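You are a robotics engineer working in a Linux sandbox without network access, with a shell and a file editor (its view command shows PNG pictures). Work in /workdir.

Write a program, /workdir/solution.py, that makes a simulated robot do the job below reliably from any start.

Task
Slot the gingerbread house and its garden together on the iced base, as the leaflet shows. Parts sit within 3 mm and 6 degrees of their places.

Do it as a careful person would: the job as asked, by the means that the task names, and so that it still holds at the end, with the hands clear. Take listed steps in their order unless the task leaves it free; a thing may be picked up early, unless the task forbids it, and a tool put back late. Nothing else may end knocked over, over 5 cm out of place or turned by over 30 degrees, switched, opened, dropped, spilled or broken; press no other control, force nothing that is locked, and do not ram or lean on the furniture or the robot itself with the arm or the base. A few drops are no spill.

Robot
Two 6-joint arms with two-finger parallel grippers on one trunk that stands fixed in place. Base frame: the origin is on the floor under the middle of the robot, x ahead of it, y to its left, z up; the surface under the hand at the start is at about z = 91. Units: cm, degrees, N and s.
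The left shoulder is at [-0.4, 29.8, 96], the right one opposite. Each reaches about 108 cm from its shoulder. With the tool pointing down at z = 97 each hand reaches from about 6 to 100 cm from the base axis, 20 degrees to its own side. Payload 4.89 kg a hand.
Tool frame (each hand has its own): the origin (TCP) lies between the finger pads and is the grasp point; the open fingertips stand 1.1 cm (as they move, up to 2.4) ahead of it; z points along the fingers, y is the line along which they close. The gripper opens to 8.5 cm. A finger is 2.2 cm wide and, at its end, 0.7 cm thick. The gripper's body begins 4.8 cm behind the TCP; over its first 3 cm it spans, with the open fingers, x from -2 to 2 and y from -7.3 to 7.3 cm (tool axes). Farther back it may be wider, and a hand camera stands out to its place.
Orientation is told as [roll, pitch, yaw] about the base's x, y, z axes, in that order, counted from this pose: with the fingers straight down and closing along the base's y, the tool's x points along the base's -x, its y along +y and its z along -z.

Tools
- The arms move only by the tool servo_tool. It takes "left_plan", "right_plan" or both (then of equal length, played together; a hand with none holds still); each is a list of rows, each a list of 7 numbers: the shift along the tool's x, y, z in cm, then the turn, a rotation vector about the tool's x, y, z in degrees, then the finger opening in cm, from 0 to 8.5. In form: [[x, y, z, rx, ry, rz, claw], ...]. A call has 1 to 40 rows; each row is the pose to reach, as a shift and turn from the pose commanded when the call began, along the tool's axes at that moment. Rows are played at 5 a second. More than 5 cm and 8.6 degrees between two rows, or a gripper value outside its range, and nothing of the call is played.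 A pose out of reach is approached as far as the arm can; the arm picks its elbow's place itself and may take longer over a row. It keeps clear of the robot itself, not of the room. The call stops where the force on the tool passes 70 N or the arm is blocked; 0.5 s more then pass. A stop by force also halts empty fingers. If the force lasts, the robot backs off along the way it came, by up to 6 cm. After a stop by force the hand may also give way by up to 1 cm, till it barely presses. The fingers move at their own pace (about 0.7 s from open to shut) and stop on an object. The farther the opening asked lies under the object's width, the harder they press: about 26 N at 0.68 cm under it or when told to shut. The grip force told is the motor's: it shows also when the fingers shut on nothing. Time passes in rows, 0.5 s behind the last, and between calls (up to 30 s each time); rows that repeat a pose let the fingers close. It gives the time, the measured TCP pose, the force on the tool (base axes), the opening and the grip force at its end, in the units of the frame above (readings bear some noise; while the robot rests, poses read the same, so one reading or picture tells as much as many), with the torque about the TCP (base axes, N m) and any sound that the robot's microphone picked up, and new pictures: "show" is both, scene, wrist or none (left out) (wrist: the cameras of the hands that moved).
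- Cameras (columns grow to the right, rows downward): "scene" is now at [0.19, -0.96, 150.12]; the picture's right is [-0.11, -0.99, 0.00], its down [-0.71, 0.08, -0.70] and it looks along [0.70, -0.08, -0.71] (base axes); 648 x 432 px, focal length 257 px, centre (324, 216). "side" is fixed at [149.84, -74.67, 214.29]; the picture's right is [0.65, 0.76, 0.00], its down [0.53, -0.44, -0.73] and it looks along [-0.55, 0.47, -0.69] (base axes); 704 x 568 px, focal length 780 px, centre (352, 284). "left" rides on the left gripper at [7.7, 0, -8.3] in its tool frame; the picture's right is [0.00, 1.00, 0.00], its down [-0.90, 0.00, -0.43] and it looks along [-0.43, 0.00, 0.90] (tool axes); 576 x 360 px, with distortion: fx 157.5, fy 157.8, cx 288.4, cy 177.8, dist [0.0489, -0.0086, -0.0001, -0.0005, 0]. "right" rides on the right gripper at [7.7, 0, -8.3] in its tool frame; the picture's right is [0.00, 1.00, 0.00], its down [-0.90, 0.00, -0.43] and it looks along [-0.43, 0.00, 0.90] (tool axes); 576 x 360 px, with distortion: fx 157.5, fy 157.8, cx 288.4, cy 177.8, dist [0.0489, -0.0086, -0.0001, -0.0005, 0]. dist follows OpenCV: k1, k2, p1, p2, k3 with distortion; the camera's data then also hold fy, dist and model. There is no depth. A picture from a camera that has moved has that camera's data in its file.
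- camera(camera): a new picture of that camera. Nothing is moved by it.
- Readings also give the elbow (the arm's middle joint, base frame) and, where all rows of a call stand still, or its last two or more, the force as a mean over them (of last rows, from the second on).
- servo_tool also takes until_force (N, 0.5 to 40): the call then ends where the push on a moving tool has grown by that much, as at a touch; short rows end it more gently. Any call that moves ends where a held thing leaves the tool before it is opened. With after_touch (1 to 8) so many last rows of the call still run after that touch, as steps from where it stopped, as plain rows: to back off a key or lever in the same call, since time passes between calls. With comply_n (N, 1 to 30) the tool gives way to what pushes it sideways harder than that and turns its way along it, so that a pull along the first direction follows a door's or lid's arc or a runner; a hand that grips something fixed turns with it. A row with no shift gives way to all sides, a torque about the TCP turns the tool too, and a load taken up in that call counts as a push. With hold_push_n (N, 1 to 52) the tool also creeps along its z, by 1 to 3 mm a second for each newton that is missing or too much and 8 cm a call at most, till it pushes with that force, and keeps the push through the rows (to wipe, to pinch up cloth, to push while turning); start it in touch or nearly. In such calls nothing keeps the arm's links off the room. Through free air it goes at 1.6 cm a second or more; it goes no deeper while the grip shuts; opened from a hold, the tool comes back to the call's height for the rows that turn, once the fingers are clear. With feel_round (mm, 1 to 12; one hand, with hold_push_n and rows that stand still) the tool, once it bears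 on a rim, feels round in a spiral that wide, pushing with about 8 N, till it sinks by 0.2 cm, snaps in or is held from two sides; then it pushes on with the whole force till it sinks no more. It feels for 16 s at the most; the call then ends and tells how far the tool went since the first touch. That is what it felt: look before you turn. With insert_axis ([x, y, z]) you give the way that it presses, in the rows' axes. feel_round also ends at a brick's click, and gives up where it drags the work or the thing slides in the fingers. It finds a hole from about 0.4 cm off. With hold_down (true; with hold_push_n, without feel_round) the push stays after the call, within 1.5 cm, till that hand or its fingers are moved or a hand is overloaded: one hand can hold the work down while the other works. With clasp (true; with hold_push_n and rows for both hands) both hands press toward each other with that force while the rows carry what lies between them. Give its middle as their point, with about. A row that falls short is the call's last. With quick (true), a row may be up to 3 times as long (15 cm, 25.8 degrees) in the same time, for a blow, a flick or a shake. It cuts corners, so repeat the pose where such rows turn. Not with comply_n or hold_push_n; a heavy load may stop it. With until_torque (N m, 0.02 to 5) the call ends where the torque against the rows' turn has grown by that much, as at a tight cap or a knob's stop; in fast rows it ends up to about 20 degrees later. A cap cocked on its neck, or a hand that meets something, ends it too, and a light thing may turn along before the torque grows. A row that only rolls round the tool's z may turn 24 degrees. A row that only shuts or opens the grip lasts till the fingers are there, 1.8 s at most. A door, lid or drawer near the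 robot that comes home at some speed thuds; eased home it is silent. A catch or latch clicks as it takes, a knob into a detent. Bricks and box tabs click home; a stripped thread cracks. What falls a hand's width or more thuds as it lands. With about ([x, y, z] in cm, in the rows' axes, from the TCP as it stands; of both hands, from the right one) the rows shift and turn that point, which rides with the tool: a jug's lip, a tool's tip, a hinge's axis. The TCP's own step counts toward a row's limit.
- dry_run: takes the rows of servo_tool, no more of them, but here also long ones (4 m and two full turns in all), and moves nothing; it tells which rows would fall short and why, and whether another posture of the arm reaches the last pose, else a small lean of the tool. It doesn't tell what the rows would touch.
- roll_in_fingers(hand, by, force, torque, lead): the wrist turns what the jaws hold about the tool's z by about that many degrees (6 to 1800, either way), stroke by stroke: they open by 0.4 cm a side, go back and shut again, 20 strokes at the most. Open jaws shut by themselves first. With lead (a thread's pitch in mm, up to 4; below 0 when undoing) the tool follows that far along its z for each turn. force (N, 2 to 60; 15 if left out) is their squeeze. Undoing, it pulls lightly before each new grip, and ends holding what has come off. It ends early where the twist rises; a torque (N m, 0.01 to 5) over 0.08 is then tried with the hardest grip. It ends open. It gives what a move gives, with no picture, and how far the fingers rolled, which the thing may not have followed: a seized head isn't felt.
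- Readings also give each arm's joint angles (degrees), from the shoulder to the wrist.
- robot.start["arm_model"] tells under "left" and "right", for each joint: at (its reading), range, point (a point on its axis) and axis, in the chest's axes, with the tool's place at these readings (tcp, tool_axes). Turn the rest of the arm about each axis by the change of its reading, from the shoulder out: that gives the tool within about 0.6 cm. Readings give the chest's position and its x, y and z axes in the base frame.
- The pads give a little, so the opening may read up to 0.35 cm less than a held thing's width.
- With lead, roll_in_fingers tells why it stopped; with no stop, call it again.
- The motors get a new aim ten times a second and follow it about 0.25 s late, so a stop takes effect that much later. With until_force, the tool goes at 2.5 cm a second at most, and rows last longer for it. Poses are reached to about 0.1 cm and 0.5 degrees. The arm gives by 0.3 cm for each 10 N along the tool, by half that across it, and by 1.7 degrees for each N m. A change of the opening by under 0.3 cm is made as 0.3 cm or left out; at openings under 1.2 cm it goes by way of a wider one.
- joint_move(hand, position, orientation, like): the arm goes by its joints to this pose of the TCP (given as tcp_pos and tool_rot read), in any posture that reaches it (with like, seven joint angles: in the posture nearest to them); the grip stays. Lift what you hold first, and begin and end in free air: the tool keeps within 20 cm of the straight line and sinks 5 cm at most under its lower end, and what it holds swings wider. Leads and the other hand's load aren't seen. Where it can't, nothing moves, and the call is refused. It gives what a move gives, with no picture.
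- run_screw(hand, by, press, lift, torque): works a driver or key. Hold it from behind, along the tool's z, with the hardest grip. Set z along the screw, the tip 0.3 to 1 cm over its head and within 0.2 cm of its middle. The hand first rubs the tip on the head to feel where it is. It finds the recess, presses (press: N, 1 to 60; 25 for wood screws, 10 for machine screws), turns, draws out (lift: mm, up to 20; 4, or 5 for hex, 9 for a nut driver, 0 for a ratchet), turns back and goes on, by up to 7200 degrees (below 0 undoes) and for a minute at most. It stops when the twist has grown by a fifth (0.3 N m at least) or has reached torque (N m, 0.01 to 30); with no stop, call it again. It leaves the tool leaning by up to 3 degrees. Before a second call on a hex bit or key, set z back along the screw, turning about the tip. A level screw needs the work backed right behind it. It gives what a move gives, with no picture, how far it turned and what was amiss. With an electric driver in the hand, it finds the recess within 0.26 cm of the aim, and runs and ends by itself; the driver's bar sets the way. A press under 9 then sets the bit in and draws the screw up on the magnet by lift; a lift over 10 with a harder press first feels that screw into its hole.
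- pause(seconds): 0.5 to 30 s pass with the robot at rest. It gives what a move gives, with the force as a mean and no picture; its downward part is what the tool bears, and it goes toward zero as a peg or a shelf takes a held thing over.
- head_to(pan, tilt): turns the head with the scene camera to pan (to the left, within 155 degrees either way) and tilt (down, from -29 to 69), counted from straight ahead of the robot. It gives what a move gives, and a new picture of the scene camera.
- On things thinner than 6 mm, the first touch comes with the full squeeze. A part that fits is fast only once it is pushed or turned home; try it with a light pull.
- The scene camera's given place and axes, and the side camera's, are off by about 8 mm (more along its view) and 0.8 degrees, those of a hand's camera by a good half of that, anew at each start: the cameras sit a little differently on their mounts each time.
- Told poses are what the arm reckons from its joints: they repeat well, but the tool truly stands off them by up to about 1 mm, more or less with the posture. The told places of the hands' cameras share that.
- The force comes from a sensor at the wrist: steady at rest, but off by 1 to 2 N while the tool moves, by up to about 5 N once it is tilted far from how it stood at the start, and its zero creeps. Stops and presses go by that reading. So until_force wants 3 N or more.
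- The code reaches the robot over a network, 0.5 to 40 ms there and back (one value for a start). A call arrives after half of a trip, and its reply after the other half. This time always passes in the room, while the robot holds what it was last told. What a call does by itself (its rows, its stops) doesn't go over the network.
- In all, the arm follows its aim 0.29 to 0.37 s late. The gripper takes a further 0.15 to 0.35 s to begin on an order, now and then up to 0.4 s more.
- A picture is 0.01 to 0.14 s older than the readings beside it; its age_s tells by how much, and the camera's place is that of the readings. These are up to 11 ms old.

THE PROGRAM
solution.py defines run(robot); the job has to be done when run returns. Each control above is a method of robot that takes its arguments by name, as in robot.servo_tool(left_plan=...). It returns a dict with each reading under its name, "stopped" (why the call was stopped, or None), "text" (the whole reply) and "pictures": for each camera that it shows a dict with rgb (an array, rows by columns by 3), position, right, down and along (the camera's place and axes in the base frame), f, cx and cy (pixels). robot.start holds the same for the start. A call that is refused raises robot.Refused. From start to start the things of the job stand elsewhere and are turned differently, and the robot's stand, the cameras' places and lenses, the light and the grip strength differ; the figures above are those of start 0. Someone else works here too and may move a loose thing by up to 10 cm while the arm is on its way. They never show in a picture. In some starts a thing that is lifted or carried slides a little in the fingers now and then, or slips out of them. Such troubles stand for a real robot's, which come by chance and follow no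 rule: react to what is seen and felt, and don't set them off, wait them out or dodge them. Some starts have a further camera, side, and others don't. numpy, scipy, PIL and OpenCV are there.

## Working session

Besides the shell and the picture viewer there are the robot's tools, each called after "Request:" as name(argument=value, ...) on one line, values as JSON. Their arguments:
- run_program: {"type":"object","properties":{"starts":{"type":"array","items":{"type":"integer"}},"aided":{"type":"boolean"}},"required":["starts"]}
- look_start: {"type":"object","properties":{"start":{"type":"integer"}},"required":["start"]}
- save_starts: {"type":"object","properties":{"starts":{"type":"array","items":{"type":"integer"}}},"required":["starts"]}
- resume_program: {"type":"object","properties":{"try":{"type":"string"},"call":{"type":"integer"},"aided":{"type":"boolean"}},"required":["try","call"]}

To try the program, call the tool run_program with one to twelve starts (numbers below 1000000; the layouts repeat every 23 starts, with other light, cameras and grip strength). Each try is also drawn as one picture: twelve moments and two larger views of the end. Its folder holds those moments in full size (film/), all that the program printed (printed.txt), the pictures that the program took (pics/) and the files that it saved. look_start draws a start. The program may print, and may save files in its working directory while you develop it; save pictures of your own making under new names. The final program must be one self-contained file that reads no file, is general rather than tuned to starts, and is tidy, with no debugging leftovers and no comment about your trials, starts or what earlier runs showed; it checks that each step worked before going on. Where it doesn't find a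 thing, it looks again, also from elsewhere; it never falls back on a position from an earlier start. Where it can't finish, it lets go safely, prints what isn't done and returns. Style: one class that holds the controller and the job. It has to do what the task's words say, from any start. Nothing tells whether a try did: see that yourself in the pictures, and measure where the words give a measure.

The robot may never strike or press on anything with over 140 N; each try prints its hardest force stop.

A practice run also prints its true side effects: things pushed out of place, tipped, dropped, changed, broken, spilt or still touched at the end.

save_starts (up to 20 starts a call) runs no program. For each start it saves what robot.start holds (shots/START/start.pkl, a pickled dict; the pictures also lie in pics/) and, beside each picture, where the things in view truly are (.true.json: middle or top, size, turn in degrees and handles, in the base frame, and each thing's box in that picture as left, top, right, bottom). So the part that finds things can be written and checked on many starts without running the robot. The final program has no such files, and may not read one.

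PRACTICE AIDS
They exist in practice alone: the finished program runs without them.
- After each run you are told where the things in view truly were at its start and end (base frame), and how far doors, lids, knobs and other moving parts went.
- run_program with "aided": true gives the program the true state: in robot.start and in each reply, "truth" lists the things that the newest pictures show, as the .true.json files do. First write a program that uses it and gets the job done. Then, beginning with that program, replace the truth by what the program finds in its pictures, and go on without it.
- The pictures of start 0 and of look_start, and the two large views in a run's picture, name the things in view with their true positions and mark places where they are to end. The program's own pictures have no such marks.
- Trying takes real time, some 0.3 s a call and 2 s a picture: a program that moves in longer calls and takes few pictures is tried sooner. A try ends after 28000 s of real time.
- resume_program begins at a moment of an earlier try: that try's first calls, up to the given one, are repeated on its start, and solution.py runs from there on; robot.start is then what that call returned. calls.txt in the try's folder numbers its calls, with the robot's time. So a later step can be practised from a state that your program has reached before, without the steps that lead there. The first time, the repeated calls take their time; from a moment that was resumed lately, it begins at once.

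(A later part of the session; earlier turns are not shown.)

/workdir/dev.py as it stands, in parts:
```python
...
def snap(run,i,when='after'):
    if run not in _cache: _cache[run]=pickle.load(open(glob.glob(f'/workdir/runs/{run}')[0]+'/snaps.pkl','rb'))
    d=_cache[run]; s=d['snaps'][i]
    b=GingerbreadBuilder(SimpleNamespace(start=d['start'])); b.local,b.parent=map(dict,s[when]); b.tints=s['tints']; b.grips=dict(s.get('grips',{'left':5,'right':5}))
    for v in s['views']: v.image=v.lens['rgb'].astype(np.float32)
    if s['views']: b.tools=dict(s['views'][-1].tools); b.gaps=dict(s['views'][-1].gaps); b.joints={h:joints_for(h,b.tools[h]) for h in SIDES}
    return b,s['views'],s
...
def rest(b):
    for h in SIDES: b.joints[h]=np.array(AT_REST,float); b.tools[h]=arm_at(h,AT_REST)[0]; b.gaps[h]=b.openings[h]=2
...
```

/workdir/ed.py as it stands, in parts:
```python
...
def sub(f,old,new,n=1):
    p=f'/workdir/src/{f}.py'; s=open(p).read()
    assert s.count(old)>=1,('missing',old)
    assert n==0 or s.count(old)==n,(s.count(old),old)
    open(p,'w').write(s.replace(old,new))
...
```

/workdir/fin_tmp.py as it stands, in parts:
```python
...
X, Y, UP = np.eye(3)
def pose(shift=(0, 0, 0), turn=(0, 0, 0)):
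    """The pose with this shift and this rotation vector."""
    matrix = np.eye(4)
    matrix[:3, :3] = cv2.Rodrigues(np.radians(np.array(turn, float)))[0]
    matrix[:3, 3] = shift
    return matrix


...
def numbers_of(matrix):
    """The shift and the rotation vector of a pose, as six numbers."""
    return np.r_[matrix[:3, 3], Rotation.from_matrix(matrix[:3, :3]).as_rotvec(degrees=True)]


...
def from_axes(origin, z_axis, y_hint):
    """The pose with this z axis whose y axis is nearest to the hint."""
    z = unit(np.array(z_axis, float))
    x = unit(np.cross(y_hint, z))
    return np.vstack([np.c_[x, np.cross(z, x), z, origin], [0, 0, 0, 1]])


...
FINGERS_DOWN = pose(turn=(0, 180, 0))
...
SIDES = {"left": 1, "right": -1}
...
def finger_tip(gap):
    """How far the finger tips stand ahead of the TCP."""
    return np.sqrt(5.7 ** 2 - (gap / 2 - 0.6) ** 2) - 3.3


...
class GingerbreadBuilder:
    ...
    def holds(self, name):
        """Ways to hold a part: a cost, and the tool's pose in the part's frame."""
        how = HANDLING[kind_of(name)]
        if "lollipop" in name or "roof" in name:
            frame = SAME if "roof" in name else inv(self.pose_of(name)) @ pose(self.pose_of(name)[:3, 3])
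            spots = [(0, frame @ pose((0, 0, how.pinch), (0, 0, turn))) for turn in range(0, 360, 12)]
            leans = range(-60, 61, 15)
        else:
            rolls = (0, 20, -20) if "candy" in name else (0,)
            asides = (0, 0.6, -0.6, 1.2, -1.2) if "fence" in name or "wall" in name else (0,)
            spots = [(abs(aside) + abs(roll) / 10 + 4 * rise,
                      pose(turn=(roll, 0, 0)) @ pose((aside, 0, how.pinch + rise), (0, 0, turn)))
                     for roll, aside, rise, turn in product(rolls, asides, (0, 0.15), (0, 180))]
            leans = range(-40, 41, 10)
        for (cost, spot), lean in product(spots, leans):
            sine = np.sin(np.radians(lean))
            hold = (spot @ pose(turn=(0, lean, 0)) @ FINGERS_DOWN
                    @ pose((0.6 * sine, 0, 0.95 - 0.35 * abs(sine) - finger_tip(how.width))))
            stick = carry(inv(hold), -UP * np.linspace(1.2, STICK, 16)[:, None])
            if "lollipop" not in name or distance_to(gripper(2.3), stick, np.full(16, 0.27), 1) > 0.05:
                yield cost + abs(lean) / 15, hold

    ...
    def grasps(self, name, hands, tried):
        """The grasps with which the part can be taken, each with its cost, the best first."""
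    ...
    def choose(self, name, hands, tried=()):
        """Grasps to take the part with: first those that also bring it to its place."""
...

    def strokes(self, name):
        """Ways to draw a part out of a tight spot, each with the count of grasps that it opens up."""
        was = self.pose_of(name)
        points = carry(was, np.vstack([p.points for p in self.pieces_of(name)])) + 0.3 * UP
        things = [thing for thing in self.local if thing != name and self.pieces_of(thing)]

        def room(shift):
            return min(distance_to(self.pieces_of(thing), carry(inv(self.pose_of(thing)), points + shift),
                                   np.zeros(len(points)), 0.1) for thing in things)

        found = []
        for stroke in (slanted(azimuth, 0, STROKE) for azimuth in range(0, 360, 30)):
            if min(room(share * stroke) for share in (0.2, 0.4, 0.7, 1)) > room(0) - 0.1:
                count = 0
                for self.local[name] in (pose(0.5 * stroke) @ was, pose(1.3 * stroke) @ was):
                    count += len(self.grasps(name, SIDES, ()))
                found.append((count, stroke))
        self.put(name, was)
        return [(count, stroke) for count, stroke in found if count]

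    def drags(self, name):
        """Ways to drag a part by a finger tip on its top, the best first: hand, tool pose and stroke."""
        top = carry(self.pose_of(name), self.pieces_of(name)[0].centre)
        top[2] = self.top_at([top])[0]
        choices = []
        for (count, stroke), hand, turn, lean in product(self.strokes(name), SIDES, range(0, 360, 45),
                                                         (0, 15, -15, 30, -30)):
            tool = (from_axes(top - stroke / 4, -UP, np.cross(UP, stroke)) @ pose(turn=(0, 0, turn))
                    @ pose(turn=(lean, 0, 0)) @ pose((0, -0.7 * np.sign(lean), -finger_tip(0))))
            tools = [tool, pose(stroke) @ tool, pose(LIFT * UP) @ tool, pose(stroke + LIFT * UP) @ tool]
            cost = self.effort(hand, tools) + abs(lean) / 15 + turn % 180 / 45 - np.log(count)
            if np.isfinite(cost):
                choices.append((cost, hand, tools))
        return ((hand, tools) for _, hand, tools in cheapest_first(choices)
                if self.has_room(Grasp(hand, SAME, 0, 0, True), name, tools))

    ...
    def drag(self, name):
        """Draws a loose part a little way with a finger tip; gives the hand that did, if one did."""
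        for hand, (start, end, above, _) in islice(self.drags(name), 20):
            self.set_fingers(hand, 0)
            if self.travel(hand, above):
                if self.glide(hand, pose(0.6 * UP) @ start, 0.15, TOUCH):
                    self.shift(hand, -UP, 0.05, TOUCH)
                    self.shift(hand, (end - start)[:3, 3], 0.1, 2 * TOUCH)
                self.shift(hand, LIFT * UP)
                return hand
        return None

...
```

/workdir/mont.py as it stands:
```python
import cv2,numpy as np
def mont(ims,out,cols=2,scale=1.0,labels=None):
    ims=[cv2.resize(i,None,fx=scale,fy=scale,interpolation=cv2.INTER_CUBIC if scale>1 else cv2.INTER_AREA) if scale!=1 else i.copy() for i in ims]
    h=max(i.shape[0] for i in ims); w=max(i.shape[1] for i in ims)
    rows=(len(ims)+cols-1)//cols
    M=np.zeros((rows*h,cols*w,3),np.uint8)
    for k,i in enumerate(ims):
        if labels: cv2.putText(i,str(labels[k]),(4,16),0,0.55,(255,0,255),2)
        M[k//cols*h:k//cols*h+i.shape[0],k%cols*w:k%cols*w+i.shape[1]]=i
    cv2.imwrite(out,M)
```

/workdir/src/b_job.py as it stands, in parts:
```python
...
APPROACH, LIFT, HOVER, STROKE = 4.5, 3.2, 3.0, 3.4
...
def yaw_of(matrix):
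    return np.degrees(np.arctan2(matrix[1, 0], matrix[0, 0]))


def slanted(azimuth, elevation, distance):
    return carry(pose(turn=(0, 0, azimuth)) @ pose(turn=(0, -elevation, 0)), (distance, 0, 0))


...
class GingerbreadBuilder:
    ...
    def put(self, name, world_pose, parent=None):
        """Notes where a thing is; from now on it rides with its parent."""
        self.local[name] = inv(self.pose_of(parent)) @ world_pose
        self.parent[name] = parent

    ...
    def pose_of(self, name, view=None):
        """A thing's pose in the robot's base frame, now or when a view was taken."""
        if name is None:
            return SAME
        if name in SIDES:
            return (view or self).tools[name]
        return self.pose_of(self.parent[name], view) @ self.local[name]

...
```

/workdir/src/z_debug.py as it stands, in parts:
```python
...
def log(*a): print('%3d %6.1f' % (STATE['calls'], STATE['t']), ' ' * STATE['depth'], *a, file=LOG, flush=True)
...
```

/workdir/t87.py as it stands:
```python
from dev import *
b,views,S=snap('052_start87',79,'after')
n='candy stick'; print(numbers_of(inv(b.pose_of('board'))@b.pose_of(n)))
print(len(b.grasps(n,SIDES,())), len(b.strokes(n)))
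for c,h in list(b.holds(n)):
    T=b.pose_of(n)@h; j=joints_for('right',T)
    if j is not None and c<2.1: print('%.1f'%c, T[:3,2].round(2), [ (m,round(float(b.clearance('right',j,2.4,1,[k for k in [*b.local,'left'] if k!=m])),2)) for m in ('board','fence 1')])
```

```bash
cd /workdir && sed -n 535,840p src/b2_job.py; cat dev.py; cat synth.py; cat synth.out | tail -30
```

```text
        self.eased.append(name)

    def show(self, grasp, spot):
        """Holds a part over a spot, in view of the other hand; gives tool poses that turn it round."""
        hand, watcher = grasp.hand, other(grasp.hand)
        postures = [np.r_[joints_for(hand, spot)[:5], roll] for roll in range(-150, 151, 60)]
        tools = [arm_at(hand, joints)[0] for joints in postures]
        sight = (spot[:3, 3] - UP, [slanted(turn, 35, 19) for turn in range(0, 360, 90)], None, 3, postures)
        if (all(self.clearance(hand, joints, grasp.opening, 2) >= 2 for joints in postures)
                and list(islice(self.viewpoints(watcher, *sight), 1))
                and self.carry_to(grasp, tools[0]) and self.look(watcher, *sight)):
            return tools
        return []

    def measure_stick(self, grasp, name):
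        """Turns a held lollipop round over a bare spot, where the other hand makes out its stick."""
        hand, watcher = grasp.hand, other(grasp.hand)
        self.set_fingers(watcher, 2)
        spots = [pose(spot + 8 * UP, (0, 0, 90 * SIDES[hand])) @ FINGERS_DOWN
                 for spot in self.bare_spots(hand, 7)]
        choices = [(self.effort(hand, [spot]) + norm(spot[:3, 3] - shoulder_of(watcher)) / 20
                    + norm(spot[:3, 3] - self.tools[hand][:3, 3]) / 60, spot) for spot in spots]
        tried, tools = [], []
        for cost, spot in cheapest_first(choices):
            if (not tools and np.isfinite(cost) and self.is_holding(grasp)
                    and all(norm(spot - earlier) > 5 for earlier in tried)):
                tried.append(spot)
                tools = self.show(grasp, spot)
        views = [self.snap(watcher) for tool in tools if self.carry_to(grasp, tool)] + [self.snap(hand)]
        mount, before = self.local[watcher + " camera"], self.local[name]
        self.fit({name: spread(0.3, 0.01), watcher + " camera": spread(0.1, 0.1)}, views, 7, [name])
        found = self.find_stick(name, views, 30) > 1
        self.local[watcher + " camera"] = mount
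        if not found:
            self.local[name] = before
        return found

    def measure_held(self, grasp, name, views, reach):
        """Measures the held part and its place in the same views; tells whether they show both.

        A plate's own camera sees it edge on. So that view tells how it lies across its slot, and
        the other hand's views tell how it has slid between the pads.
        """
        if not self.recognise_base(views):
            return False
        if "lollipop" in name:
            unmoved = self.match([name], views) > 0.35
            if not unmoved:
                self.fit({name: spread(0.3, 0.01)}, views, 12)
            return unmoved
        for support in SUPPORTS.get(name, ()):
            self.measure_seated(support, views)
        watcher, seen = other(grasp.hand) + " camera", [name, *self.landmarks()]
        mount, before = self.local[watcher], self.local[name]
        loose = spread((0.3, 0.05, 0.3), 4)
        if is_plate(name):
            slid = numbers_of(before @ grasp.hold) * (1, 0, 1, 0, 1, 0)
            self.local[name] = step(slid) @ inv(grasp.hold)
            loose = spread((0.3, 0.001, 0.3), (0.01, 3, 0.01))
        if len(views) > 1 or not is_plate(name):
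            spreads = {name: loose, "base": spread(0.1, 0.2), watcher: spread(0.08, 0.15),
                       **dict.fromkeys(SUPPORTS.get(name, ()), IN_SLOT / 2)}
            self.fit(spreads, views, reach, seen)
            if self.match([name], views) < 0.45:
                fitted = dict(self.local)
                self.local.update({name: before, watcher: mount})
                self.tumble(name, views, loose * spread(3.5, 10))
                self.fit(spreads, views, 4, seen)
                if self.match([name], views) < 0.5:
                    self.local = fitted
        found = self.match([name], views) > 0.35
        self.local[watcher] = mount
        if not found:
            self.local[name] = before
        elif is_plate(name):
            self.fit({name: spread((0.001, 0.02, 0.001), (0.2, 0.01, 0.2)), "base": spread(0.04, 0.1)},
                     views[-1:], 2, seen)
        return found

    def watch(self, grasp, name, goal, veer):
        """Has the other hand look at the held part; gives the hands that see it, if any do."""
        hand, watcher = grasp.hand, other(grasp.hand)
        foot = carry(self.pose_of(name), (0, 0, HANDLING[kind_of(name)].foot))
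        facing = yaw_of(self.over_place(name, SAME, 0)) + veer
        self.set_fingers(watcher, 2)
        for azimuths, elevation in (((55, 125), 30), ((30, 150), 45)):
            views = [view for azimuth in azimuths if "lollipop" not in name for view in self.look(
                watcher, foot, [slanted(facing + azimuth + turn, elevation, 21) for turn in (0, 180)],
                postures=[joints_for(hand, goal)])]
            if self.measure_held(grasp, name, views + [self.snap(hand)], 12):
                return [watcher, hand] if views else [hand]
        return []

    def way_in(self, name, seat, aside):
        """The poses that a part passes on its way in, from just over its place on.

        Where the plates under it lean, it catches one after the other and draws them upright.
        """
        top, catch = HANDLING[kind_of(name)].entry + 0.5, CATCH.get(kind_of(name))
        leans = [(0, 0)] * (catch is None)
        for support in SUPPORTS.get(name, ()):
            _, normal, _, origin = (inv(PLACES[name]) @ self.local[support])[:3].T
            crossing = (inv(PLACES[name]) @ PLACES[support])[0, 3]
            leans.append((normal @ (origin - (catch - 0.25) * UP) / normal[0] - crossing, crossing))
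        leans.sort(key=lambda lean: -abs(lean[0]))
        (first, crossing), (last, _) = leans[0], leans[-1]
        if abs(first - last) > 0.15:
            dip = 4.5 * np.sign(crossing)
            stages = [(first, top, dip), (first, catch - 0.15, dip), (last, catch - 0.15, dip),
                      (last, catch - 0.6, 0), (0, catch - 0.7, 0)]
        elif abs(first) > 0.08:
            stages = [((first + last) / 2, top, 0), ((first + last) / 2, catch - 0.6, 0),
                      (0, catch - 0.7, 0)]
        else:
            stages = [(0, top, 0)]
        return [self.over_place(name, pose(turn=(0, dip, 0)) @ seat, height, aside + (along, 0))
                for along, height, dip in stages]

    def align(self, hand, name, wanted):
        """Brings the held part's lowest end to where it is wanted, as near as whole steps allow."""
        foot = (0, 0, HANDLING[kind_of(name)].foot)
        weights = np.array([1 if "lollipop" in name else 0.4, 1, 0.08])
        nudges = np.array(list(product(range(-2, 3), repeat=3))) * STEPS[:3]
        for _ in range(6):
            aim = inv(self.tools[hand]) @ wanted
            turn = numbers_of(aim @ inv(self.local[name]))[3:]
            if norm(turn) < 0.6 and norm((carry(inv(aim) @ self.local[name], foot) - foot) * weights) < 0.02:
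                return
            options = []
            for extra in product((0, 1, -1), (0, 1, -1), (0,)):
                whole = (np.round(turn / STEPS[3:]) + extra) * STEPS[3:]
                need = carry(aim, foot) - carry(pose(turn=whole) @ self.local[name], foot)
                shifts = np.round(need / STEPS[:3]) * STEPS[:3] + nudges
                misses = norm((need - shifts) @ aim[:3, :3] * weights, axis=1) + 0.01 * norm(shifts, axis=1)
                options.append((np.hypot(misses.min(), 0.025 * norm(whole - turn)) + 0.006 * whole.any(),
                                np.r_[shifts[misses.argmin()], whole]))
            move = min(options, key=lambda option: option[0])[1]
            if norm(move) < 0.01:
                return
            self.glide(hand, self.tools[hand] @ step(move))

    def lower(self, grasp, name, place, way):
        """Lowers the held part till it bears on something; gives how high it is over the place.

        It ends without a push, which would flick the part over as the fingers open.
        """
        hand, hanging = grasp.hand, self.forces[grasp.hand]
        heights = [np.inf, (self.pose_of(name)[:3, 3] - place[:3, 3]) @ way]
        while heights[-1] > 0.1 and heights[-2] - heights[-1] > 0.1 and self.is_holding(grasp):
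            self.shift(hand, -(heights[-1] + 0.15) * way, 0.07, TOUCH)
            heights.append((self.pose_of(name)[:3, 3] - place[:3, 3]) @ way)
        for _ in range(2):
            if (self.forces[hand] - hanging) @ way > 1.5:
                self.shift(hand, 0.1 * way)
        return heights[-1]

    def try_seat(self, grasp, name, seat, aside, cameras):
        """Measures the held part and lowers it once; gives how high it stopped, or None."""
        hand, top = grasp.hand, HANDLING[kind_of(name)].entry + 0.5

        def has_room():
            return self.has_way_in(grasp, name, inv(self.local[name]), seat, -0.1)

        if not has_room():
            return None
        self.glide(hand, self.over_place(name, seat, top, aside) @ inv(self.local[name]), touch=2 * TOUCH)
        views = [self.snap(camera) for camera in cameras]
        if not (self.measure_held(grasp, name, views, 4) and has_room()):
            return None
        start, *stages = self.way_in(name, seat, aside)
        self.align(hand, name, start)
        for stage in stages:
            if not self.glide(hand, stage @ inv(self.local[name]), 0.07, TOUCH):
                break
        place = self.over_place(name, SAME, 0)
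        height = self.lower(grasp, name, place, place[:3, 2])
        if height < SEATED:
            views = [self.snap(camera) for camera in cameras]
            if min(self.match([thing], views) for thing in (name, "base")) < 0.35:
                self.measure_held(grasp, name, views, 12)
                height = (inv(self.over_place(name, SAME, 0)) @ self.pose_of(name))[2, 3]
        if not self.is_holding(grasp):
            return None
        if height >= SEATED:
            self.shift(hand, (top - height) * place[:3, 2], 0.15)
        return height

    def free_seats(self, grasp, name):
        """The seats that the hand can bring its part to, each with the tool's poses for it."""
        hold = inv(self.local[name])
        for _, seat in self.seats_for(grasp.hand, name, hold):
            if self.has_way_in(grasp, name, hold, seat):
                yield seat, self.place_poses(name, hold, seat)

    def place(self, grasp, name):
        """Brings the held part into its place, and lets go only if it went in."""
        for asides, veer in zip(tries(name), (0, 15, -15)):
            self.make_way_for(grasp.hand)
            if "lollipop" in name and any(self.free_seats(grasp, name)):
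                self.measure_stick(grasp, name)
                self.make_way_for(grasp.hand)
            for seat, tools in self.free_seats(grasp, name):
                if self.carry_to(grasp, tools[2]):
                    break
            else:
                return
            cameras = self.watch(grasp, name, tools[0], veer)
            for aside in asides if cameras else ():
                height = self.try_seat(grasp, name, seat, aside, cameras)
                if height is None:
                    break
                if height < SEATED:
                    self.let_go(grasp, name, "base")
                    return

    def set_down(self, grasp, name, origin):
        """Puts the held part aside: in its rack, on a handy spot, where it was, or straight below."""
        hand, places = grasp.hand, []
        if self.is_holding(grasp):
            self.make_way_for(hand)
            if name in RACKED and not grasp.makeshift:
                slots = [self.pose_of("board") @ pose(RACKED[name]) @ twin for twin in (SAME, HALF_TURN)]
                places = [(slot, "board") for slot in sorted(slots, key=lambda slot: norm(slot - origin))]
            places += [(place, None) for place in (*self.handy_places(grasp, name), origin)]
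        for place, parent in places:
            tools = self.pick_poses(place, inv(self.local[name]))
            if self.has_room(grasp, name, tools) and self.carry_to(grasp, tools[2]):
                break
        else:
            place, parent = pose((TABLE_TOP - self.middle_of(name)[2]) * UP) @ self.pose_of(name), None
        height = self.lower(grasp, name, place, UP)
        for aside in np.vstack(TRIES[:, 1:]) * (0.15, 0.07):
            if parent and height > 0.5 and self.is_holding(grasp):
                self.shift(hand, (LIFT - height) * UP, 0.15)
                self.align(hand, name, pose(LIFT * UP) @ place @ pose((*aside, 0)))
                height = self.lower(grasp, name, place, UP)
        self.let_go(grasp, name, parent if height < 0.5 else None)

    def move(self, grasp, name):
        """Lifts a gripped part and brings it to its place, or else sets it down again."""
        origin = self.pose_of(name)
        try:
            self.shift(grasp.hand, LIFT * UP, 0.15)
            if grasp.makeshift and "lollipop" not in name:
                grasp = self.hand_over(grasp, name)
            if not grasp.makeshift:
                self.place(grasp, name)
        finally:
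            if self.parent[name] in SIDES:
                self.set_down(grasp, name, origin)

    def assemble(self, name):
        """Brings one part to its place; tells whether it was then seen there."""
        tried = []
        for attempt in range(ATTEMPTS + 1):
            shaken = [support for support in SUPPORTS.get(name, ()) if attempt and self.stands_alone(support)]
            if not (all(self.assemble(support) for support in shaken) and self.locate(name)):
                return False
            if self.is_placed(name):
                self.put(name, self.pose_of(name), "base")
                if not self.drift(name) or attempt > ATTEMPTS / 2:
                    return True
            covered = self.finishing and kind_of(name) not in UNCOVERED
            if attempt == ATTEMPTS or covered and not self.drift(name):
                return False
            self.park()
            grasp = self.reach_for(name, self.choose(name, SIDES, tried))
            if grasp:
                if self.take(grasp, name):
                    (self.ease_home if covered or self.drift(name) else self.move)(grasp, name)
                tried.append(grasp.hand)
            elif self.parent[name] is None:
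                tried.append(self.drag(name))

    def inspect(self):
        """Looks at the finished work, sets right what it can, and gives the parts that are off."""
        self.finishing = True
        for _ in range(6):
            facing = yaw_of(self.pose_of("base"))
            views = self.look_round(self.middle_of("base") + 5 * UP, facing + np.arange(20, 360, 72), 27, 45)
            doubtful = [name for name in PLACES if name not in self.local or not (
                self.recognise(name, views) and self.is_placed(name) and not self.drift(name))]
            doubtful.sort(key=lambda name: kind_of(name) in ON_RIDGE)  # other work shakes these along
            off = [name for name in doubtful if not self.assemble(name)]
            if off == doubtful:
                break
        return off

    def build(self):
        """Follows the leaflet step by step, and ends with the hands empty and clear."""
        left = list(PLACES)
        try:
            if self.survey():
                while left and self.assemble(left[0]):
                    left.pop(0)
                left = left or self.inspect()
        except Exception as error:
            print(f"The work broke off: {error!r}")
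            left = left or ["the last look"]
            for hand in SIDES:
                if self.grips[hand] > 1:
                    self.set_fingers(hand, min(self.gaps[hand] + 1.2, FULL_GAP))
        self.park()
        print("Not done: " + ", ".join(left) if left else "The house and its garden are complete.")
import sys,glob,pickle,importlib,time
import numpy as np, cv2
from types import SimpleNamespace
sys.path.insert(0,'/workdir')
src=''.join(open(f'/workdir/src/{f}.py').read() for f in ('a_model','b_job','b2_job'))
exec(compile(src,'core','exec'),globals())
from util import truth,start,load
from mont import mont
np.set_printoptions(suppress=True,precision=2,linewidth=170)
def survey(path):
    d=pickle.load(open(glob.glob(f'/workdir/runs/{path}')[0]+'/survey.pkl','rb'))
    b=GingerbreadBuilder(SimpleNamespace(start=d['start'])); b.local=d['local']; b.parent=d['parent']
    for _,v in d['views']: v.image=v.lens['rgb'].astype(np.float32)
    return b,d['views']
def overlay(b,v,names,reach=2,s=2,gain=1.0,crop=None,wire=False):
    im=cv2.resize(np.clip(v.image[:,:,::-1]*gain,0,255).astype(np.uint8),None,fx=s,fy=s,interpolation=cv2.INTER_CUBIC)
    allp=[]
    for n in names:
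        tc=inv(b.pose_of(v.camera,v))@b.pose_of(n,v)
        if wire:
            for p in b.pieces_of(n,v):
                X=carry(tc,p.points); X=X[X[:,2]>0.5]
                for q in project(v.lens,X): cv2.circle(im,tuple(((q+.5)*s-.5).round().astype(int).tolist()),0,(0,255,255),-1); allp.append(q)
            continue
        e=b.edges(n,v,reach)
        if not e: continue
        P=project(v.lens,carry(tc,e.points)); err=b.edge_errors(e)
        for p,q,r in zip(P,e.pixels,err):
            a=tuple(((p+.5)*s-.5).round().astype(int).tolist()); c=tuple(((q+.5)*s-.5).round().astype(int).tolist())
            cv2.line(im,a,c,(255,0,255),1); cv2.circle(im,a,0 if s<3 else 1,(0,255,0) if abs(r)<.8 else (0,0,255),-1); allp.append(p)
    if crop and allp:
        c=((np.min(allp,0)+np.max(allp,0))/2*s).astype(int); h=crop*s//2
        im=cv2.copyMakeBorder(im,h,h,h,h,0)[c[1]:c[1]+2*h,c[0]:c[0]+2*h]
    return im
def showmaps(v):
    m=colour_maps(v.image); im=np.zeros_like(v.image)
    for k,c in dict(ginger=(0,100,200),green=(0,255,0),pink=(255,0,255),red=(0,0,255),yellow=(0,255,255),hole=(255,100,0),white=(50,50,50)).items(): im+=m[k][...,None]*np.array(c,np.float32)
    return im.clip(0,255).astype(np.uint8)
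_cache={}
def snap(run,i,when='after'):
    if run not in _cache: _cache[run]=pickle.load(open(glob.glob(f'/workdir/runs/{run}')[0]+'/snaps.pkl','rb'))
    d=_cache[run]; s=d['snaps'][i]
    b=GingerbreadBuilder(SimpleNamespace(start=d['start'])); b.local,b.parent=map(dict,s[when]); b.tints=s['tints']; b.grips=dict(s.get('grips',{'left':5,'right':5}))
    for v in s['views']: v.image=v.lens['rgb'].astype(np.float32)
    if s['views']: b.tools=dict(s['views'][-1].tools); b.gaps=dict(s['views'][-1].gaps); b.joints={h:joints_for(h,b.tools[h]) for h in SIDES}
    return b,s['views'],s
def around(b,v,names,centre,crop=130,s=4,gain=1.2,reach=2,wire=False):
    im=overlay(b,v,names,reach,s,gain,None,wire)
    c=((project(v.lens,carry(inv(b.pose_of(v.camera,v)),centre))+.5)*s).astype(int); h=crop*s//2
    c=np.clip(c,0,im.shape[1::-1])
    return cv2.copyMakeBorder(im,h,h,h,h,0)[c[1]:c[1]+2*h,c[0]:c[0]+2*h]
def mid(b,n,v): return carry(b.pose_of(n,v)@inv(b.pose_of(n)),b.middle_of(n))
class Fake:
    """kinematic stand-in for planning tests"""
    class Refused(Exception): pass
    def __init__(s,start): s.start=start; s.calls=0
def fake(run,part):
    d=glob.glob(f'/workdir/runs/{run}')[0]
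    calls,local,parent,tints,openings=pickle.load(open(d+'/states.pkl','rb'))[part]
    b=GingerbreadBuilder(Fake(start(int(d.split('start')[-1])))); b.local,b.parent,b.tints=dict(local),dict(parent),tints
    for h in SIDES: b.joints[h]=np.array(AT_REST,float); b.tools[h]=arm_at(h,AT_REST)[0]; b.gaps[h]=b.openings[h]=2
    def play(hand,rows,**o):
        T=b.tools[hand]@step(rows[-1]); j=joints_for(hand,T); b.robot.calls+=1
        if j is None: return {'stopped':'reach'}
        b.tools[hand]=T; b.joints[hand]=j; b.gaps[hand]=b.openings[hand]; b.grips[hand]=0
        for n in b.riders(hand): b.gaps[hand]=max(b.gaps[hand],b.width.get(hand,0)); b.grips[hand]=5
        return {'stopped':None}
    b.play=play; b.width={}; b.snap=lambda h:None; b.tumble=b.fit=lambda *a,**k:None; b.match=lambda *a:1
    def grip(g): b.width[g.hand]=b.gaps[g.hand]=g.width; b.openings[g.hand]=g.width-.2; b.grips[g.hand]=5; return True
    b.grip=grip
    return b
def rest(b):
    for h in SIDES: b.joints[h]=np.array(AT_REST,float); b.tools[h]=arm_at(h,AT_REST)[0]; b.gaps[h]=b.openings[h]=2
def view_at(b,run,fn,gap):
    import json
    d=f'/workdir/runs/{run}/pics/{fn}'; j=json.load(open(d+'.json')); j['rgb']=cv2.imread(d+'.png')[:,:,::-1].copy(); hand=fn.split('_')[1]
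    b0=GingerbreadBuilder(b.robot); b.tools[hand]=b.told_pose(j)@inv(b0.local[hand+' camera']); b.gaps[hand]=gap
    return b.view_from(hand,j)
import sys,time,types,numpy as np
from fin_tmp import *
import fin_tmp as s, util
def make(seed):
    r=np.random.default_rng(seed); U=r.uniform
    b=GingerbreadBuilder(types.SimpleNamespace(start=util.start(0),Refused=KeyError))
    for h in SIDES: b.joints[h]=np.array(AT_REST,float); b.tools[h]=arm_at(h,AT_REST)[0]; b.gaps[h]=b.openings[h]=2
    while True:
        B=pose((U(62,86),U(15,55),BOARD_TOP),(0,0,U(-100,-79)))
        base=pose(carry(B,(U(21,33),U(-31,-2),BASE_TOP-BOARD_TOP)),(0,0,U(0,360)))
        if base[0,3]<41 or carry(B,(60,5.2,0))[0]>91: continue
        b.put('board',B)
        for n,p in RACKED.items(): b.put(n,B@pose(p),'board')
        b.put('base',base)
        rel=carry(inv(B)@base,np.array(list(product((-14.5,14.5),(-11.5,11.5),[0]))))
        edge=np.vstack([rel[i]+(rel[j]-rel[i])*t for i,j in((0,1),(0,2),(1,3),(2,3)) for t in np.linspace(0,1,12)])
        if not ((edge[:,1]>-14.5)&((edge[:,0]<10.5)|(edge[:,0]>44.5))).any(): break
    b.put('leaflet',pose((max(81,B[0,3]+U(12,18)),B[1,3]+U(-10,8),TABLE_TOP),(0,0,-90+U(-7,4))))
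    for n in LOOSE:
        while True:
            if 'roof' in n:
                p=carry(B,(U(-9,4) if n[-1]=='1' else U(44,64),U(-31,-15),0)); T=pose(p,(0,0,U(0,360)))
                T[2,3]=b.top_at([p])[0]+.4
            else:
                p=carry(B,(U(20,70),U(-28,10),0)); T=pose(p,(0,0,U(0,360)))@pose(turn=(0,80,0)); T[2,3]=b.top_at([p])[0]+1.2
            pts=carry(T,np.vstack([q.points for q in SHAPES[kind_of(n)]]))
            if T[2,3]<93.5 and p[0]>38 and p[0]<90 and all(distance_to(b.pieces_of(m),carry(inv(b.pose_of(m)),pts),np.zeros(len(pts)),1)>(.8 if m not in('board','table') else -.1) for m in b.local if b.pieces_of(m)): break
        b.put(n,T)
    b.width={}; b.notes=[]
    def play(hand,rows,**o):
        T=b.tools[hand]@step(rows[-1]); j=joints_for(hand,T)
        if j is None: b.notes.append('reach'); return {'stopped':'reach'}
        b.tools[hand]=T; b.joints[hand]=j; b.gaps[hand]=b.openings[hand]; b.grips[hand]=0
        if b.riders(hand) and b.openings[hand]<b.width.get(hand,0): b.gaps[hand]=b.width[hand]; b.grips[hand]=5
        return {'stopped':None}
    b.play=play; b.snap=lambda h:h; b.tumble=b.fit=b.scan=lambda *a,**k:None; b.match=lambda *a:1; b.find_stick=lambda *a:2
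    def rec(n,v):
        if len(v)<2: b.notes.append('%s: %d views'%(n,len(v)))
        return bool(v)
    b.recognise=rec
    def mh(g,n,v,reach):
        if reach==12 and len(v)<3 and 'lolli' not in n: b.notes.append('%s held: %d views'%(n,len(v)))
        return True
    b.measure_held=mh
    def grip(g): b.width[g.hand]=b.gaps[g.hand]=g.width; b.openings[g.hand]=g.width-.2; b.grips[g.hand]=5; return True
    b.grip=grip
    for k in ('set_down','drag','hand_over'):
        def w(*a,k=k,f=getattr(b,k)): b.notes.append('%s %s'%(k,[x for x in a if isinstance(x,str)][0])); return f(*a)
        setattr(b,k,w)
    return b
if __name__=='__main__':
  for seed in range(int(sys.argv[1]),int(sys.argv[2])):
    t=time.process_time(); b=make(seed); B,S=b.pose_of('board'),b.pose_of('base'); bad=None
    try:
        for n in PLACES:
            if not b.assemble(n): bad=n; break
    except Exception as e: bad=repr(e)
    print(seed,'board %.0f %.0f %.0f base %.0f %.0f %.0f'%(*B[:2,3],yaw_of(B),*S[:2,3],yaw_of(S)),'FAIL '+bad if bad else 'ok',b.notes[:8],'%.0fs'%(time.process_time()-t),flush=True)
1 board 70 47 -94 base 41 22 145 ok ['pointed tree half 2 held: 2 views'] 85s
2 board 71 22 -93 base 65 -4 -81 ok ['drag red lollipop', 'drag red lollipop', 'set_down red lollipop', 'set_down red lollipop'] 125s
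3 board 73 21 -85 base 56 -3 -174 ok [] 77s
4 board 75 41 -80 base 56 9 -25 FAIL pointed tree half 2 ['pointed tree half 1 held: 2 views'] 97s
5 board 81 47 -89 base 52 22 138 ok ['set_down yellow lollipop'] 93s
6 board 78 28 -86 base 50 4 -54 ok [] 120s
7 board 77 51 -84 base 57 25 -46 ok [] 60s
8 board 73 30 -98 base 45 7 93 ok ['reach', 'reach', 'roof 2 held: 2 views', 'set_down red lollipop', 'drag yellow lollipop', 'drag yellow lollipop', 'set_down yellow lollipop'] 90s
9 board 62 48 -79 base 46 14 -106 ok ['window gable held: 2 views', 'door gable held: 2 views', 'set_down yellow lollipop'] 116s
10 board 76 45 -83 base 53 10 -92 ok ['set_down red lollipop', 'set_down red lollipop'] 138s
11 board 64 20 -80 base 49 -11 -176 ok ['set_down red lollipop'] 78s
12 board 65 25 -91 base 47 -1 -26 ok [] 78s
13 board 67 37 -85 base 55 8 19 ok [] 68s
14 board 80 44 -90 base 71 16 23 FAIL lower tree half 2 [] 36s
15 board 80 46 -92 base 55 19 -72 ok [] 85s
16 board 83 49 -99 base 53 23 -110 ok ['set_down yellow lollipop', 'set_down yellow lollipop', 'set_down yellow lollipop'] 94s
17 board 82 21 -88 base 58 -5 139 ok ['drag red lollipop', 'drag red lollipop', 'set_down red lollipop'] 87s
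18 board 77 41 -97 base 65 13 3 ok ['drag red lollipop', 'drag red lollipop', 'set_down red lollipop'] 85s
19 board 81 37 -90 base 60 4 -127 ok [] 110s
20 board 64 54 -85 base 54 27 97 ok ['drag yellow lollipop', 'drag yellow lollipop', 'set_down yellow lollipop'] 105s
```

```bash
cd /workdir && grep -n "candy\|cradle\|\"board\"" src/a_model.py | head -20; sed -n '/^def board\|^def rack\|^SHAPES/,/^$/p' src/a_model.py | head -80; sed -n '/^def gripper/,/^def gripper_points/p' src/a_model.py; grep -n "def finger_tip" -A6 src/a_model.py; timeout 200 python3 t87.py | head -20
```

```text
166:    "board": [box("wood", (-12.5, 67.5), (-26, 8), (-1.2, 0), 1.5),
205:    "candy stick": [rod("stick" if k % 2 else "red", 0.6, ((k - 0.5) * STRIPE, (k + 0.5) * STRIPE), ALONG_X)
SHAPES = {
    "table": [box("table", (19, 125), (-75, 95), (-4, 0), 50)],
    "mast": [box("unknown", (-9, 3), (-4, 4), (80, 140), 50),
             box("unknown", (-12, 7), (-10, 10), (140, 165), 50)],
    "board": [box("wood", (-12.5, 67.5), (-26, 8), (-1.2, 0), 1.5),
              box("wood", (-9.5, 9.5), (-10.8, 6.3), (0, 2.2), 1),
              box("wood", (45.5, 64.5), (-9.05, 6.75), (0, 2.2), 1),
              *[box("wood", (x - 0.5, x + 0.5), (-13.4, -11.4), (0, 1), 1) for x in (51, 59)],
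              *[marking(0, y, 16.3 if y >= 0 else 13.1, z=2.2) for y in (-9, -4.5, 0, 4.5)],
              *[marking(x, y, 6.8, z=2.2) for x, y in product((50, 60), (-3.2, 1, 5.2))],
              *[marking(x, -7.6, 0.66, 0.66, 2.2) for x in (51.5, 58.5)]],
    "leaflet": [leaning("paper", (-21, 21), (0, 26.5)), leaning("hole", (-19.7, 10.6), (24.3, 26)),
                *[leaning("hole", (x - 1.6, x + 1.6), (z - 1.2, z + 1.2))
                  for x, z in ((-5.3, 20.2), (5.2, 20.2), (15.4, 20.2), (-4.5, 12.3), (5, 12.3),
                               (-2.5, 5.5), (10.9, 5.5))]],
    "base": [box("white", (-14, 14), (-11, 11), (-0.02, 0), 1.2),
             box("shade", (-14, 14), (-11, 11), (-2.1, -0.02), 1.5),
             box("unknown", (-14.5, 14.5), (-11.5, 11.5), (-2.4, -2.1), 1.5),
             marking(-4.5, 8.5, 5.1), marking(-7.5, -0.5, 2.5), marking(-1.5, -0.5, 2.5),
             marking(9.5, 5.5, 2.5), marking(9.5, -4.5, 2.5),
             marking(-10.1, -9.2, 3.7), marking(1.1, -9.2, 3.7),
             marking(-8.5, -5.5, 0.66, 0.66), marking(-0.5, -5.5, 0.66, 0.66),
             *[rod("hole", 0.68, (-0.01, 0.03), pose((-4.5, -2.2 - 1.95 * k, 0)))
               for k in range(5)]],
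    "door gable": plate("ginger", [(1.5, 5.1), (1.5, 10.4), (0, 11.9)],
                        [(1.5, 0), (4.55, 0), (4.55, 7.35), (1.5, 10.4)],
                        [(0, 5.1), (1.5, 4.3), (1.5, 5.1)],
                        [(1.8, 0), (1.8, -1.2), (4.2, -1.2), (4.2, 0)], *GABLE_SIDES),
    "window gable": plate("ginger", [(4.55, 0), (4.55, 7.35), (0, 11.9)],
                          [(0, 0), (0, -1.2), (2.5, -1.2), (2.5, 0)], *GABLE_SIDES),
    "wall": plate("ginger", [(6.4, 3), (6.4, 6)], [(0, 0), (4.05, 0), (4.05, 3), (0, 3)],
                  [(4.95, 0), (6.4, 0), (6.4, 3), (4.95, 3)]),
    "lower tree half": plate("green", [(0.45, -1.2), (0.45, 3.8)], *TREE_TIERS,
                             [(0.45, -1.2), (1.2, -1.2), (1.2, 0.8), (0.45, 0.8)],
                             [(0.45, 5.8), (1.85, 5.8), (1.06, 7.5), (0.45, 7.5)]),
    "pointed tree half": plate("green", [(1.85, 5.8), (0, 9.8)], *TREE_TIERS,
                               [(0.45, 0), (1.2, 0), (1.2, 0.8), (0.45, 0.8)],
                               [(0, 3.8), (0.45, 3.8), (0.45, 5.8), (0, 5.8)]),
    "fence": plate("ginger", [(0.6, 0), (0.6, 2.7), (0, 3.3)],
                   [(0, 0), (0, -1.2), (1.8, -1.2), (1.8, 0)],
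                   *[[(x - 0.6, 0), (x + 0.6, 0), (x + 0.6, 2.7), (x, 3.3), (x - 0.6, 2.7)]
                     for x in (1.2, 2.4)]),
    "roof": [box("ginger", (-4.9, 4.9), (-6.5, 6.5), (-0.4, 0.4), 0.5), rod("pink", 1, (0.4, 2.2))],
    "candy stick": [rod("stick" if k % 2 else "red", 0.6, ((k - 0.5) * STRIPE, (k + 0.5) * STRIPE), ALONG_X)
                    for k in range(-7, 8)],
    "red lollipop": lollipop("red"),
    "yellow lollipop": lollipop("yellow"),
}

def gripper(gap):
    """The pieces of a hand and its camera at this opening, in its tool frame."""
    g, tip = gap / 2, finger_tip(gap)
    links = [("black", 1.1, [(g, tip), (g + 0.72, tip), (g + 0.72, tip - 3.8), (g, tip - 3.8)]),
             ("unknown", 1.1, [(g + 0.7, tip - 0.65), (g + 1.45, tip - 0.9),
                               (g + 1.45, tip - 4), (g + 0.7, tip - 4)]),
             ("unknown", 1.4, [(g, tip - 3.8), (g + 1.45, tip - 3.9), (g + 3.1, tip - 4.6),
                               (g + 3.1, tip - 6), (g, tip - 6.3)]),
             ("unknown", 1.4, [(g + 3.1, tip - 4.6), (6.4 + 0.2 * g, -6.6 - 0.5 * g),
                               (6.4 + 0.2 * g, -8.5 - 0.4 * g), (3, -10), (g + 1.5, tip - 6)]),
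             ("unknown", 2.0, [(g, tip - 4.9), (g + 1.4, tip - 4.9), (2, -10), (0.6, -10)])]
    pieces = [piece(colour, [(x, sign * y, z) for y, z in outline for x in (-half, half)], 0.5)
              for colour, half, outline in links for sign in (1, -1)]
    palm = [(x, sign * y, z) for half, y, z in ((1.9, 2.8, -4.8), (3.2, 4, -7), (3.8, 4, -9.3))
            for x in (-half, half) for sign in (1, -1)]
    return pieces + [piece("unknown", palm, 0.7), rod("unknown", 4, (-19, -9.3), spacing=2),
                     box("unknown", (-6.2, -3.5), (-2, 2), (-12.5, -8), 0.7),
                     box("unknown", (4, 9.7), (-2.4, 2.4), (-12, -7.8), 0.7)]


@lru_cache(maxsize=None)
def gripper_points(gap):
232:def finger_tip(gap):
233-    """How far the finger tips stand ahead of the TCP."""
234-    return np.sqrt(5.7 ** 2 - (gap / 2 - 0.6) ** 2) - 3.3
235-
236-
237-@lru_cache(maxsize=None)
238-def gripper(gap):
[ 51.69 -10.71   0.66   0.     0.01  -1.14]
0 0
2.0 [-0.04 -0.5  -0.87] [('board', -1.01), ('fence 1', 1.0)]
1.3 [-0.03 -0.34 -0.94] [('board', -1.01), ('fence 1', 1.0)]
0.7 [-0.01 -0.17 -0.98] [('board', -0.99), ('fence 1', 1.0)]
0.0 [ 0.  0. -1.] [('board', -0.88), ('fence 1', 1.0)]
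0.7 [ 0.01  0.17 -0.98] [('board', -0.97), ('fence 1', 1.0)]
1.3 [ 0.03  0.34 -0.94] [('board', -0.98), ('fence 1', 1.0)]
2.0 [ 0.04  0.5  -0.87] [('board', -0.98), ('fence 1', 1.0)]
2.0 [ 0.04  0.5  -0.87] [('board', -0.98), ('fence 1', 1.0)]
1.3 [ 0.03  0.34 -0.94] [('board', -0.98), ('fence 1', 1.0)]
0.7 [ 0.01  0.17 -0.98] [('board', -0.97), ('fence 1', 1.0)]
0.0 [ 0.  0. -1.] [('board', -0.88), ('fence 1', 1.0)]
0.7 [-0.01 -0.17 -0.98] [('board', -0.99), ('fence 1', 1.0)]
1.3 [-0.03 -0.34 -0.94] [('board', -1.01), ('fence 1', 1.0)]
2.0 [-0.04 -0.5  -0.87] [('board', -1.01), ('fence 1', 1.0)]
1.9 [-0.03 -0.34 -0.94] [('board', -0.92), ('fence 1', 1.0)]
1.3 [-0.01 -0.17 -0.98] [('board', -0.84), ('fence 1', 1.0)]
0.6 [ 0.  0. -1.] [('board', -0.79), ('fence 1', 1.0)]
1.3 [ 0.01  0.17 -0.98] [('board', -0.84), ('fence 1', 1.0)]
```

```bash
cd /workdir && cat ed.py; grep -n "pieces_of(name)\[\|SHAPES\[" src/*.py | grep -v z_; grep -n "STRIPE\|STROKE" src/*.py | grep -v z_; grep -n "^import\|^from" src/a_model.py; grep -n "candy" src/b_job.py | sed -n 1,40p
```

```text
import re
def sub(f,old,new,n=1):
    p=f'/workdir/src/{f}.py'; s=open(p).read()
    assert s.count(old)>=1,('missing',old)
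    assert n==0 or s.count(old)==n,(s.count(old),old)
    open(p,'w').write(s.replace(old,new))
def method(f,name,new):
    """replace a def (method or function) up to the next def/decorator/section at the same depth"""
    p=f'/workdir/src/{f}.py'; s=open(p).read()
    m=re.search(r'^( *)def '+name+r'\(',s,re.M); ind=m.group(1)
    e=re.search(r'\n+(?= {0,%d}[^ \n])'%len(ind),s[m.end():])
    end=m.end()+e.start() if e else len(s.rstrip('\n'))
    open(p,'w').write(s[:m.start()]+new.strip('\n')+s[end:])
src/a_model.py:216:    return [piece(list(COLOURS)[p.colour], p.corners @ squash) for p in SHAPES[kind]]
src/b2_job.py:95:        lying = pose(turn=(90, 0, 0)) @ pose(-np.mean(bounds_of(SHAPES[kind_of(name)]), axis=0))
src/b2_job.py:368:        top = carry(self.pose_of(name), self.pieces_of(name)[0].centre)
src/a_model.py:153:STRIPE = 11 / 15
src/a_model.py:205:    "candy stick": [rod("stick" if k % 2 else "red", 0.6, ((k - 0.5) * STRIPE, (k + 0.5) * STRIPE), ALONG_X)
src/b2_job.py:124:            choices = [self.local[name] @ pose(2 * STRIPE * pairs * X) for pairs in (0, 1, -1, 2, -2)]
src/b2_job.py:357:        for stroke in (slanted(azimuth, 0, STROKE) for azimuth in range(0, 360, 30)):
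src/b_job.py:92:APPROACH, LIFT, HOVER, STROKE = 4.5, 3.2, 3.0, 3.4
7:from collections import namedtuple
8:from functools import lru_cache
9:from itertools import chain, islice, product
10:from types import SimpleNamespace
12:import cv2
13:import numpy as np
14:from numpy.linalg import inv, norm
15:from scipy.sparse.csgraph import dijkstra
16:from scipy.spatial import ConvexHull
17:from scipy.spatial.distance import cdist
18:from scipy.spatial.transform import Rotation
12:    "candy stick": (55, -12.4, 1.4)}
23:    "candy stick": pose((-4.5, 4, 12.75), CROSSWISE),
37:UNCOVERED = ("candy stick", "pointed tree half", "red lollipop", "yellow lollipop", "fence")
38:ON_RIDGE = ("roof", "candy stick")  # nothing but friction keeps these from moving along it
49:    "candy stick": Handling(0.68, 0, 0.6, 1.2, 2.4),
77:    "roof": [((-3.3, 0, 0), X, UP, 0.8, 2), ((0, -4.9, 0), Y, UP, 0.8, 2)], "candy stick": [],
```

```bash
cd /workdir && cp -r src src_052 && cat > e1.py <<'EOF'
from ed import *
sub('a_model','''                    for k in range(-7, 8)],''','''                    for k in sorted(range(-7, 8), key=abs)],''')
sub('b_job','APPROACH, LIFT, HOVER, STROKE = 4.5, 3.2, 3.0, 3.4','APPROACH, LIFT, HOVER, STROKES = 4.5, 3.2, 3.0, (3.4, 7, 11)')
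sub('b2_job','''            rolls = (0, 20, -20) if "candy" in name else (0,)
            asides = (0, 0.6, -0.6, 1.2, -1.2) if "fence" in name or "wall" in name else (0,)
''','''            rolls = (0, 20, -20) if "candy" in name else (0,)
            asides = (0, 0.6, -0.6, 1.2, -1.2) if "fence" in name or "wall" in name else (0,)
            if "candy" in name and self.parent[name] is None:
                rolls, asides = (*rolls, 40, -40), (0, 2, -2)
''')
sub('b2_job','def strokes(self, name):','def strokes(self, name, length):')
sub('b2_job','''(slanted(azimuth, 0, STROKE) for azimuth in range(0, 360, 30)):
            if min(room(share * stroke) for share in (0.2, 0.4, 0.7, 1)) > room(0) - 0.1:''','''(slanted(yaw_of(was) + turn, 0, length) for turn in range(0, 360, 30)):
            if min(room(share * stroke) for share in np.arange(1, 0.1, -0.7 / length)) > room(0) - 0.1:''')
sub('b2_job','def drags(self, name):','def drags(self, name, length):')
sub('b2_job','''        for (count, stroke), hand, turn, lean in product(self.strokes(name), SIDES, range(0, 360, 45),
                                                         (0, 15, -15, 30, -30)):
            tool = (from_axes(top - stroke / 4, -UP, np.cross(UP, stroke)) @ pose(turn=(0, 0, turn))
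                    @ pose(turn=(lean, 0, 0)) @ pose((0, -0.7 * np.sign(lean), -finger_tip(0))))
''','''        for (count, stroke), hand, turn, lean in product(self.strokes(name, length), SIDES, range(0, 360, 45),
                                                         (0, 15, -15, 30, -30)):
            tool = (from_axes(top - 0.85 * stroke / length, -UP, np.cross(UP, stroke)) @ pose(turn=(0, 0, turn))
                    @ pose(turn=(lean, 0, 0)) @ pose((0, -0.7 * np.sign(lean), -finger_tip(0))))
''')
sub('b2_job','''        for hand, (start, end, above, _) in islice(self.drags(name), 20):
''','''        drags = (drag for length in STROKES for drag in self.drags(name, length))
        for hand, (start, end, above, _) in islice(drags, 20):
''')
EOF
python3 e1.py && cat > t87.py <<'EOF'
from dev import *
b,views,S=snap('052_start87',79,'after')
n='candy stick'; rest(b)
B=b.pose_of('board')
for x,y,z,yaw in [(51.69,-10.71,.66,-1.1),(55,-10.7,.6,0),(55,-9.7,.6,0),(49,-9.8,.6,0),(58,-10.2,.6,3),(55,-14.1,.6,0),(55,-15,.6,10),(55,-7,2.8,0),(55,-4.4,2.8,0)]:
    b.put(n,B@pose((x,y,z),(0,0,yaw))); t=time.time()
    g=b.grasps(n,SIDES,()); c=list(islice(b.choose(n,SIDES),3))
    d=[] if c else [(l,len(list(islice(b.drags(n,l),3)))) for l in STROKES]
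    print((x,y,z,yaw),len(g),len(c),[ (q.hand,numbers_of(q.hold@inv(FINGERS_DOWN)).round(1).tolist()) for q in c[:1]],d,'%.0fs'%(time.time()-t),flush=True)
EOF
timeout 550 python3 t87.py
```

```text
(51.69, -10.71, 0.66, -1.1) 0 0 [] [(3.4, 0), (7, 3), (11, 0)] 17s
(55, -10.7, 0.6, 0) 0 0 [] [(3.4, 0), (7, 3), (11, 3)] 36s
(55, -9.7, 0.6, 0) 0 0 [] [(3.4, 0), (7, 0), (11, 0)] 35s
(49, -9.8, 0.6, 0) 0 0 [] [(3.4, 0), (7, 0), (11, 0)] 32s
(58, -10.2, 0.6, 3) 0 0 [] [(3.4, 0), (7, 0), (11, 0)] 35s
(55, -14.1, 0.6, 0) 152 3 [('right', [-0.0, 0.0, 2.1, 0.0, 0.0, 0.0])] [] 5s
(55, -15, 0.6, 10) 156 3 [('right', [-0.0, 0.0, 2.1, 0.0, 0.0, 0.0])] [] 5s
(55, -7, 2.8, 0) 164 3 [('right', [-0.0, 0.0, 2.1, 0.0, 0.0, 0.0])] [] 4s
(55, -4.4, 2.8, 0) 28 3 [('right', [-0.0, 0.0, 2.1, 0.0, 0.0, 0.0])] [] 4s
```

```bash
cd /workdir && cat > e1.py <<'EOF'
from ed import *
sub('b2_job','''            if "candy" in name and self.parent[name] is None:
                rolls, asides = (*rolls, 40, -40), (0, 2, -2)
''','''            if "candy" in name and self.parent[name] is None:
                asides = (0, 2, -2)
''')
sub('b2_job','''        for (count, stroke), hand, turn, lean in product(self.strokes(name, length), SIDES, range(0, 360, 45),
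                                                         (0, 15, -15, 30, -30)):
''','''        for (count, stroke), hand, turn, lean, aside in product(
                self.strokes(name, length), SIDES, range(0, 360, 45), (0, 15, -15, 30, -30), (0, 0.8, -0.8)):
''')
sub('b2_job','''pose((0, -0.7 * np.sign(lean), -finger_tip(0))))''','''pose((aside, -0.7 * np.sign(lean), -finger_tip(0))))''')
sub('b2_job','''abs(lean) / 15 + turn % 180 / 45 - np.log(count)''','''abs(lean) / 15 + 4 * abs(aside) + turn % 180 / 45 - np.log(count)''')
EOF
python3 e1.py && sed -i 's/,(55,-14.1.*\]:/]:/' t87.py && timeout 550 python3 t87.py; cat mks
```

```text
(51.69, -10.71, 0.66, -1.1) 0 0 [] [(3.4, 0), (7, 3), (11, 0)] 10s
(55, -10.7, 0.6, 0) 0 0 [] [(3.4, 0), (7, 3), (11, 3)] 21s
(55, -9.7, 0.6, 0) 0 0 [] [(3.4, 0), (7, 3), (11, 3)] 22s
(49, -9.8, 0.6, 0) 0 0 [] [(3.4, 3), (7, 3), (11, 0)] 20s
(58, -10.2, 0.6, 3) 0 0 [] [(3.4, 0), (7, 3), (11, 3)] 24s
#!/usr/bin/env python3
# mks RUN snapindex "part" call : resume from the state after that snap
import sys,pickle,os,glob
os.system('/workdir/mk')
s=pickle.load(open(glob.glob(f'/workdir/runs/{sys.argv[1]}')[0]+'/snaps.pkl','rb'))['snaps'][int(sys.argv[2])]
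S=(int(sys.argv[4]),*map(dict,s['after']),s['tints'],{h:round(float(g),1) for h,g in s['views'][-1].gaps.items()})
S[4].update({h:min(g,8.5) for h,g in S[4].items()})
open('/workdir/solution.py','a').write('RESUME = %r\n'%pickle.dumps((sys.argv[3],S))); print(S[4])
```

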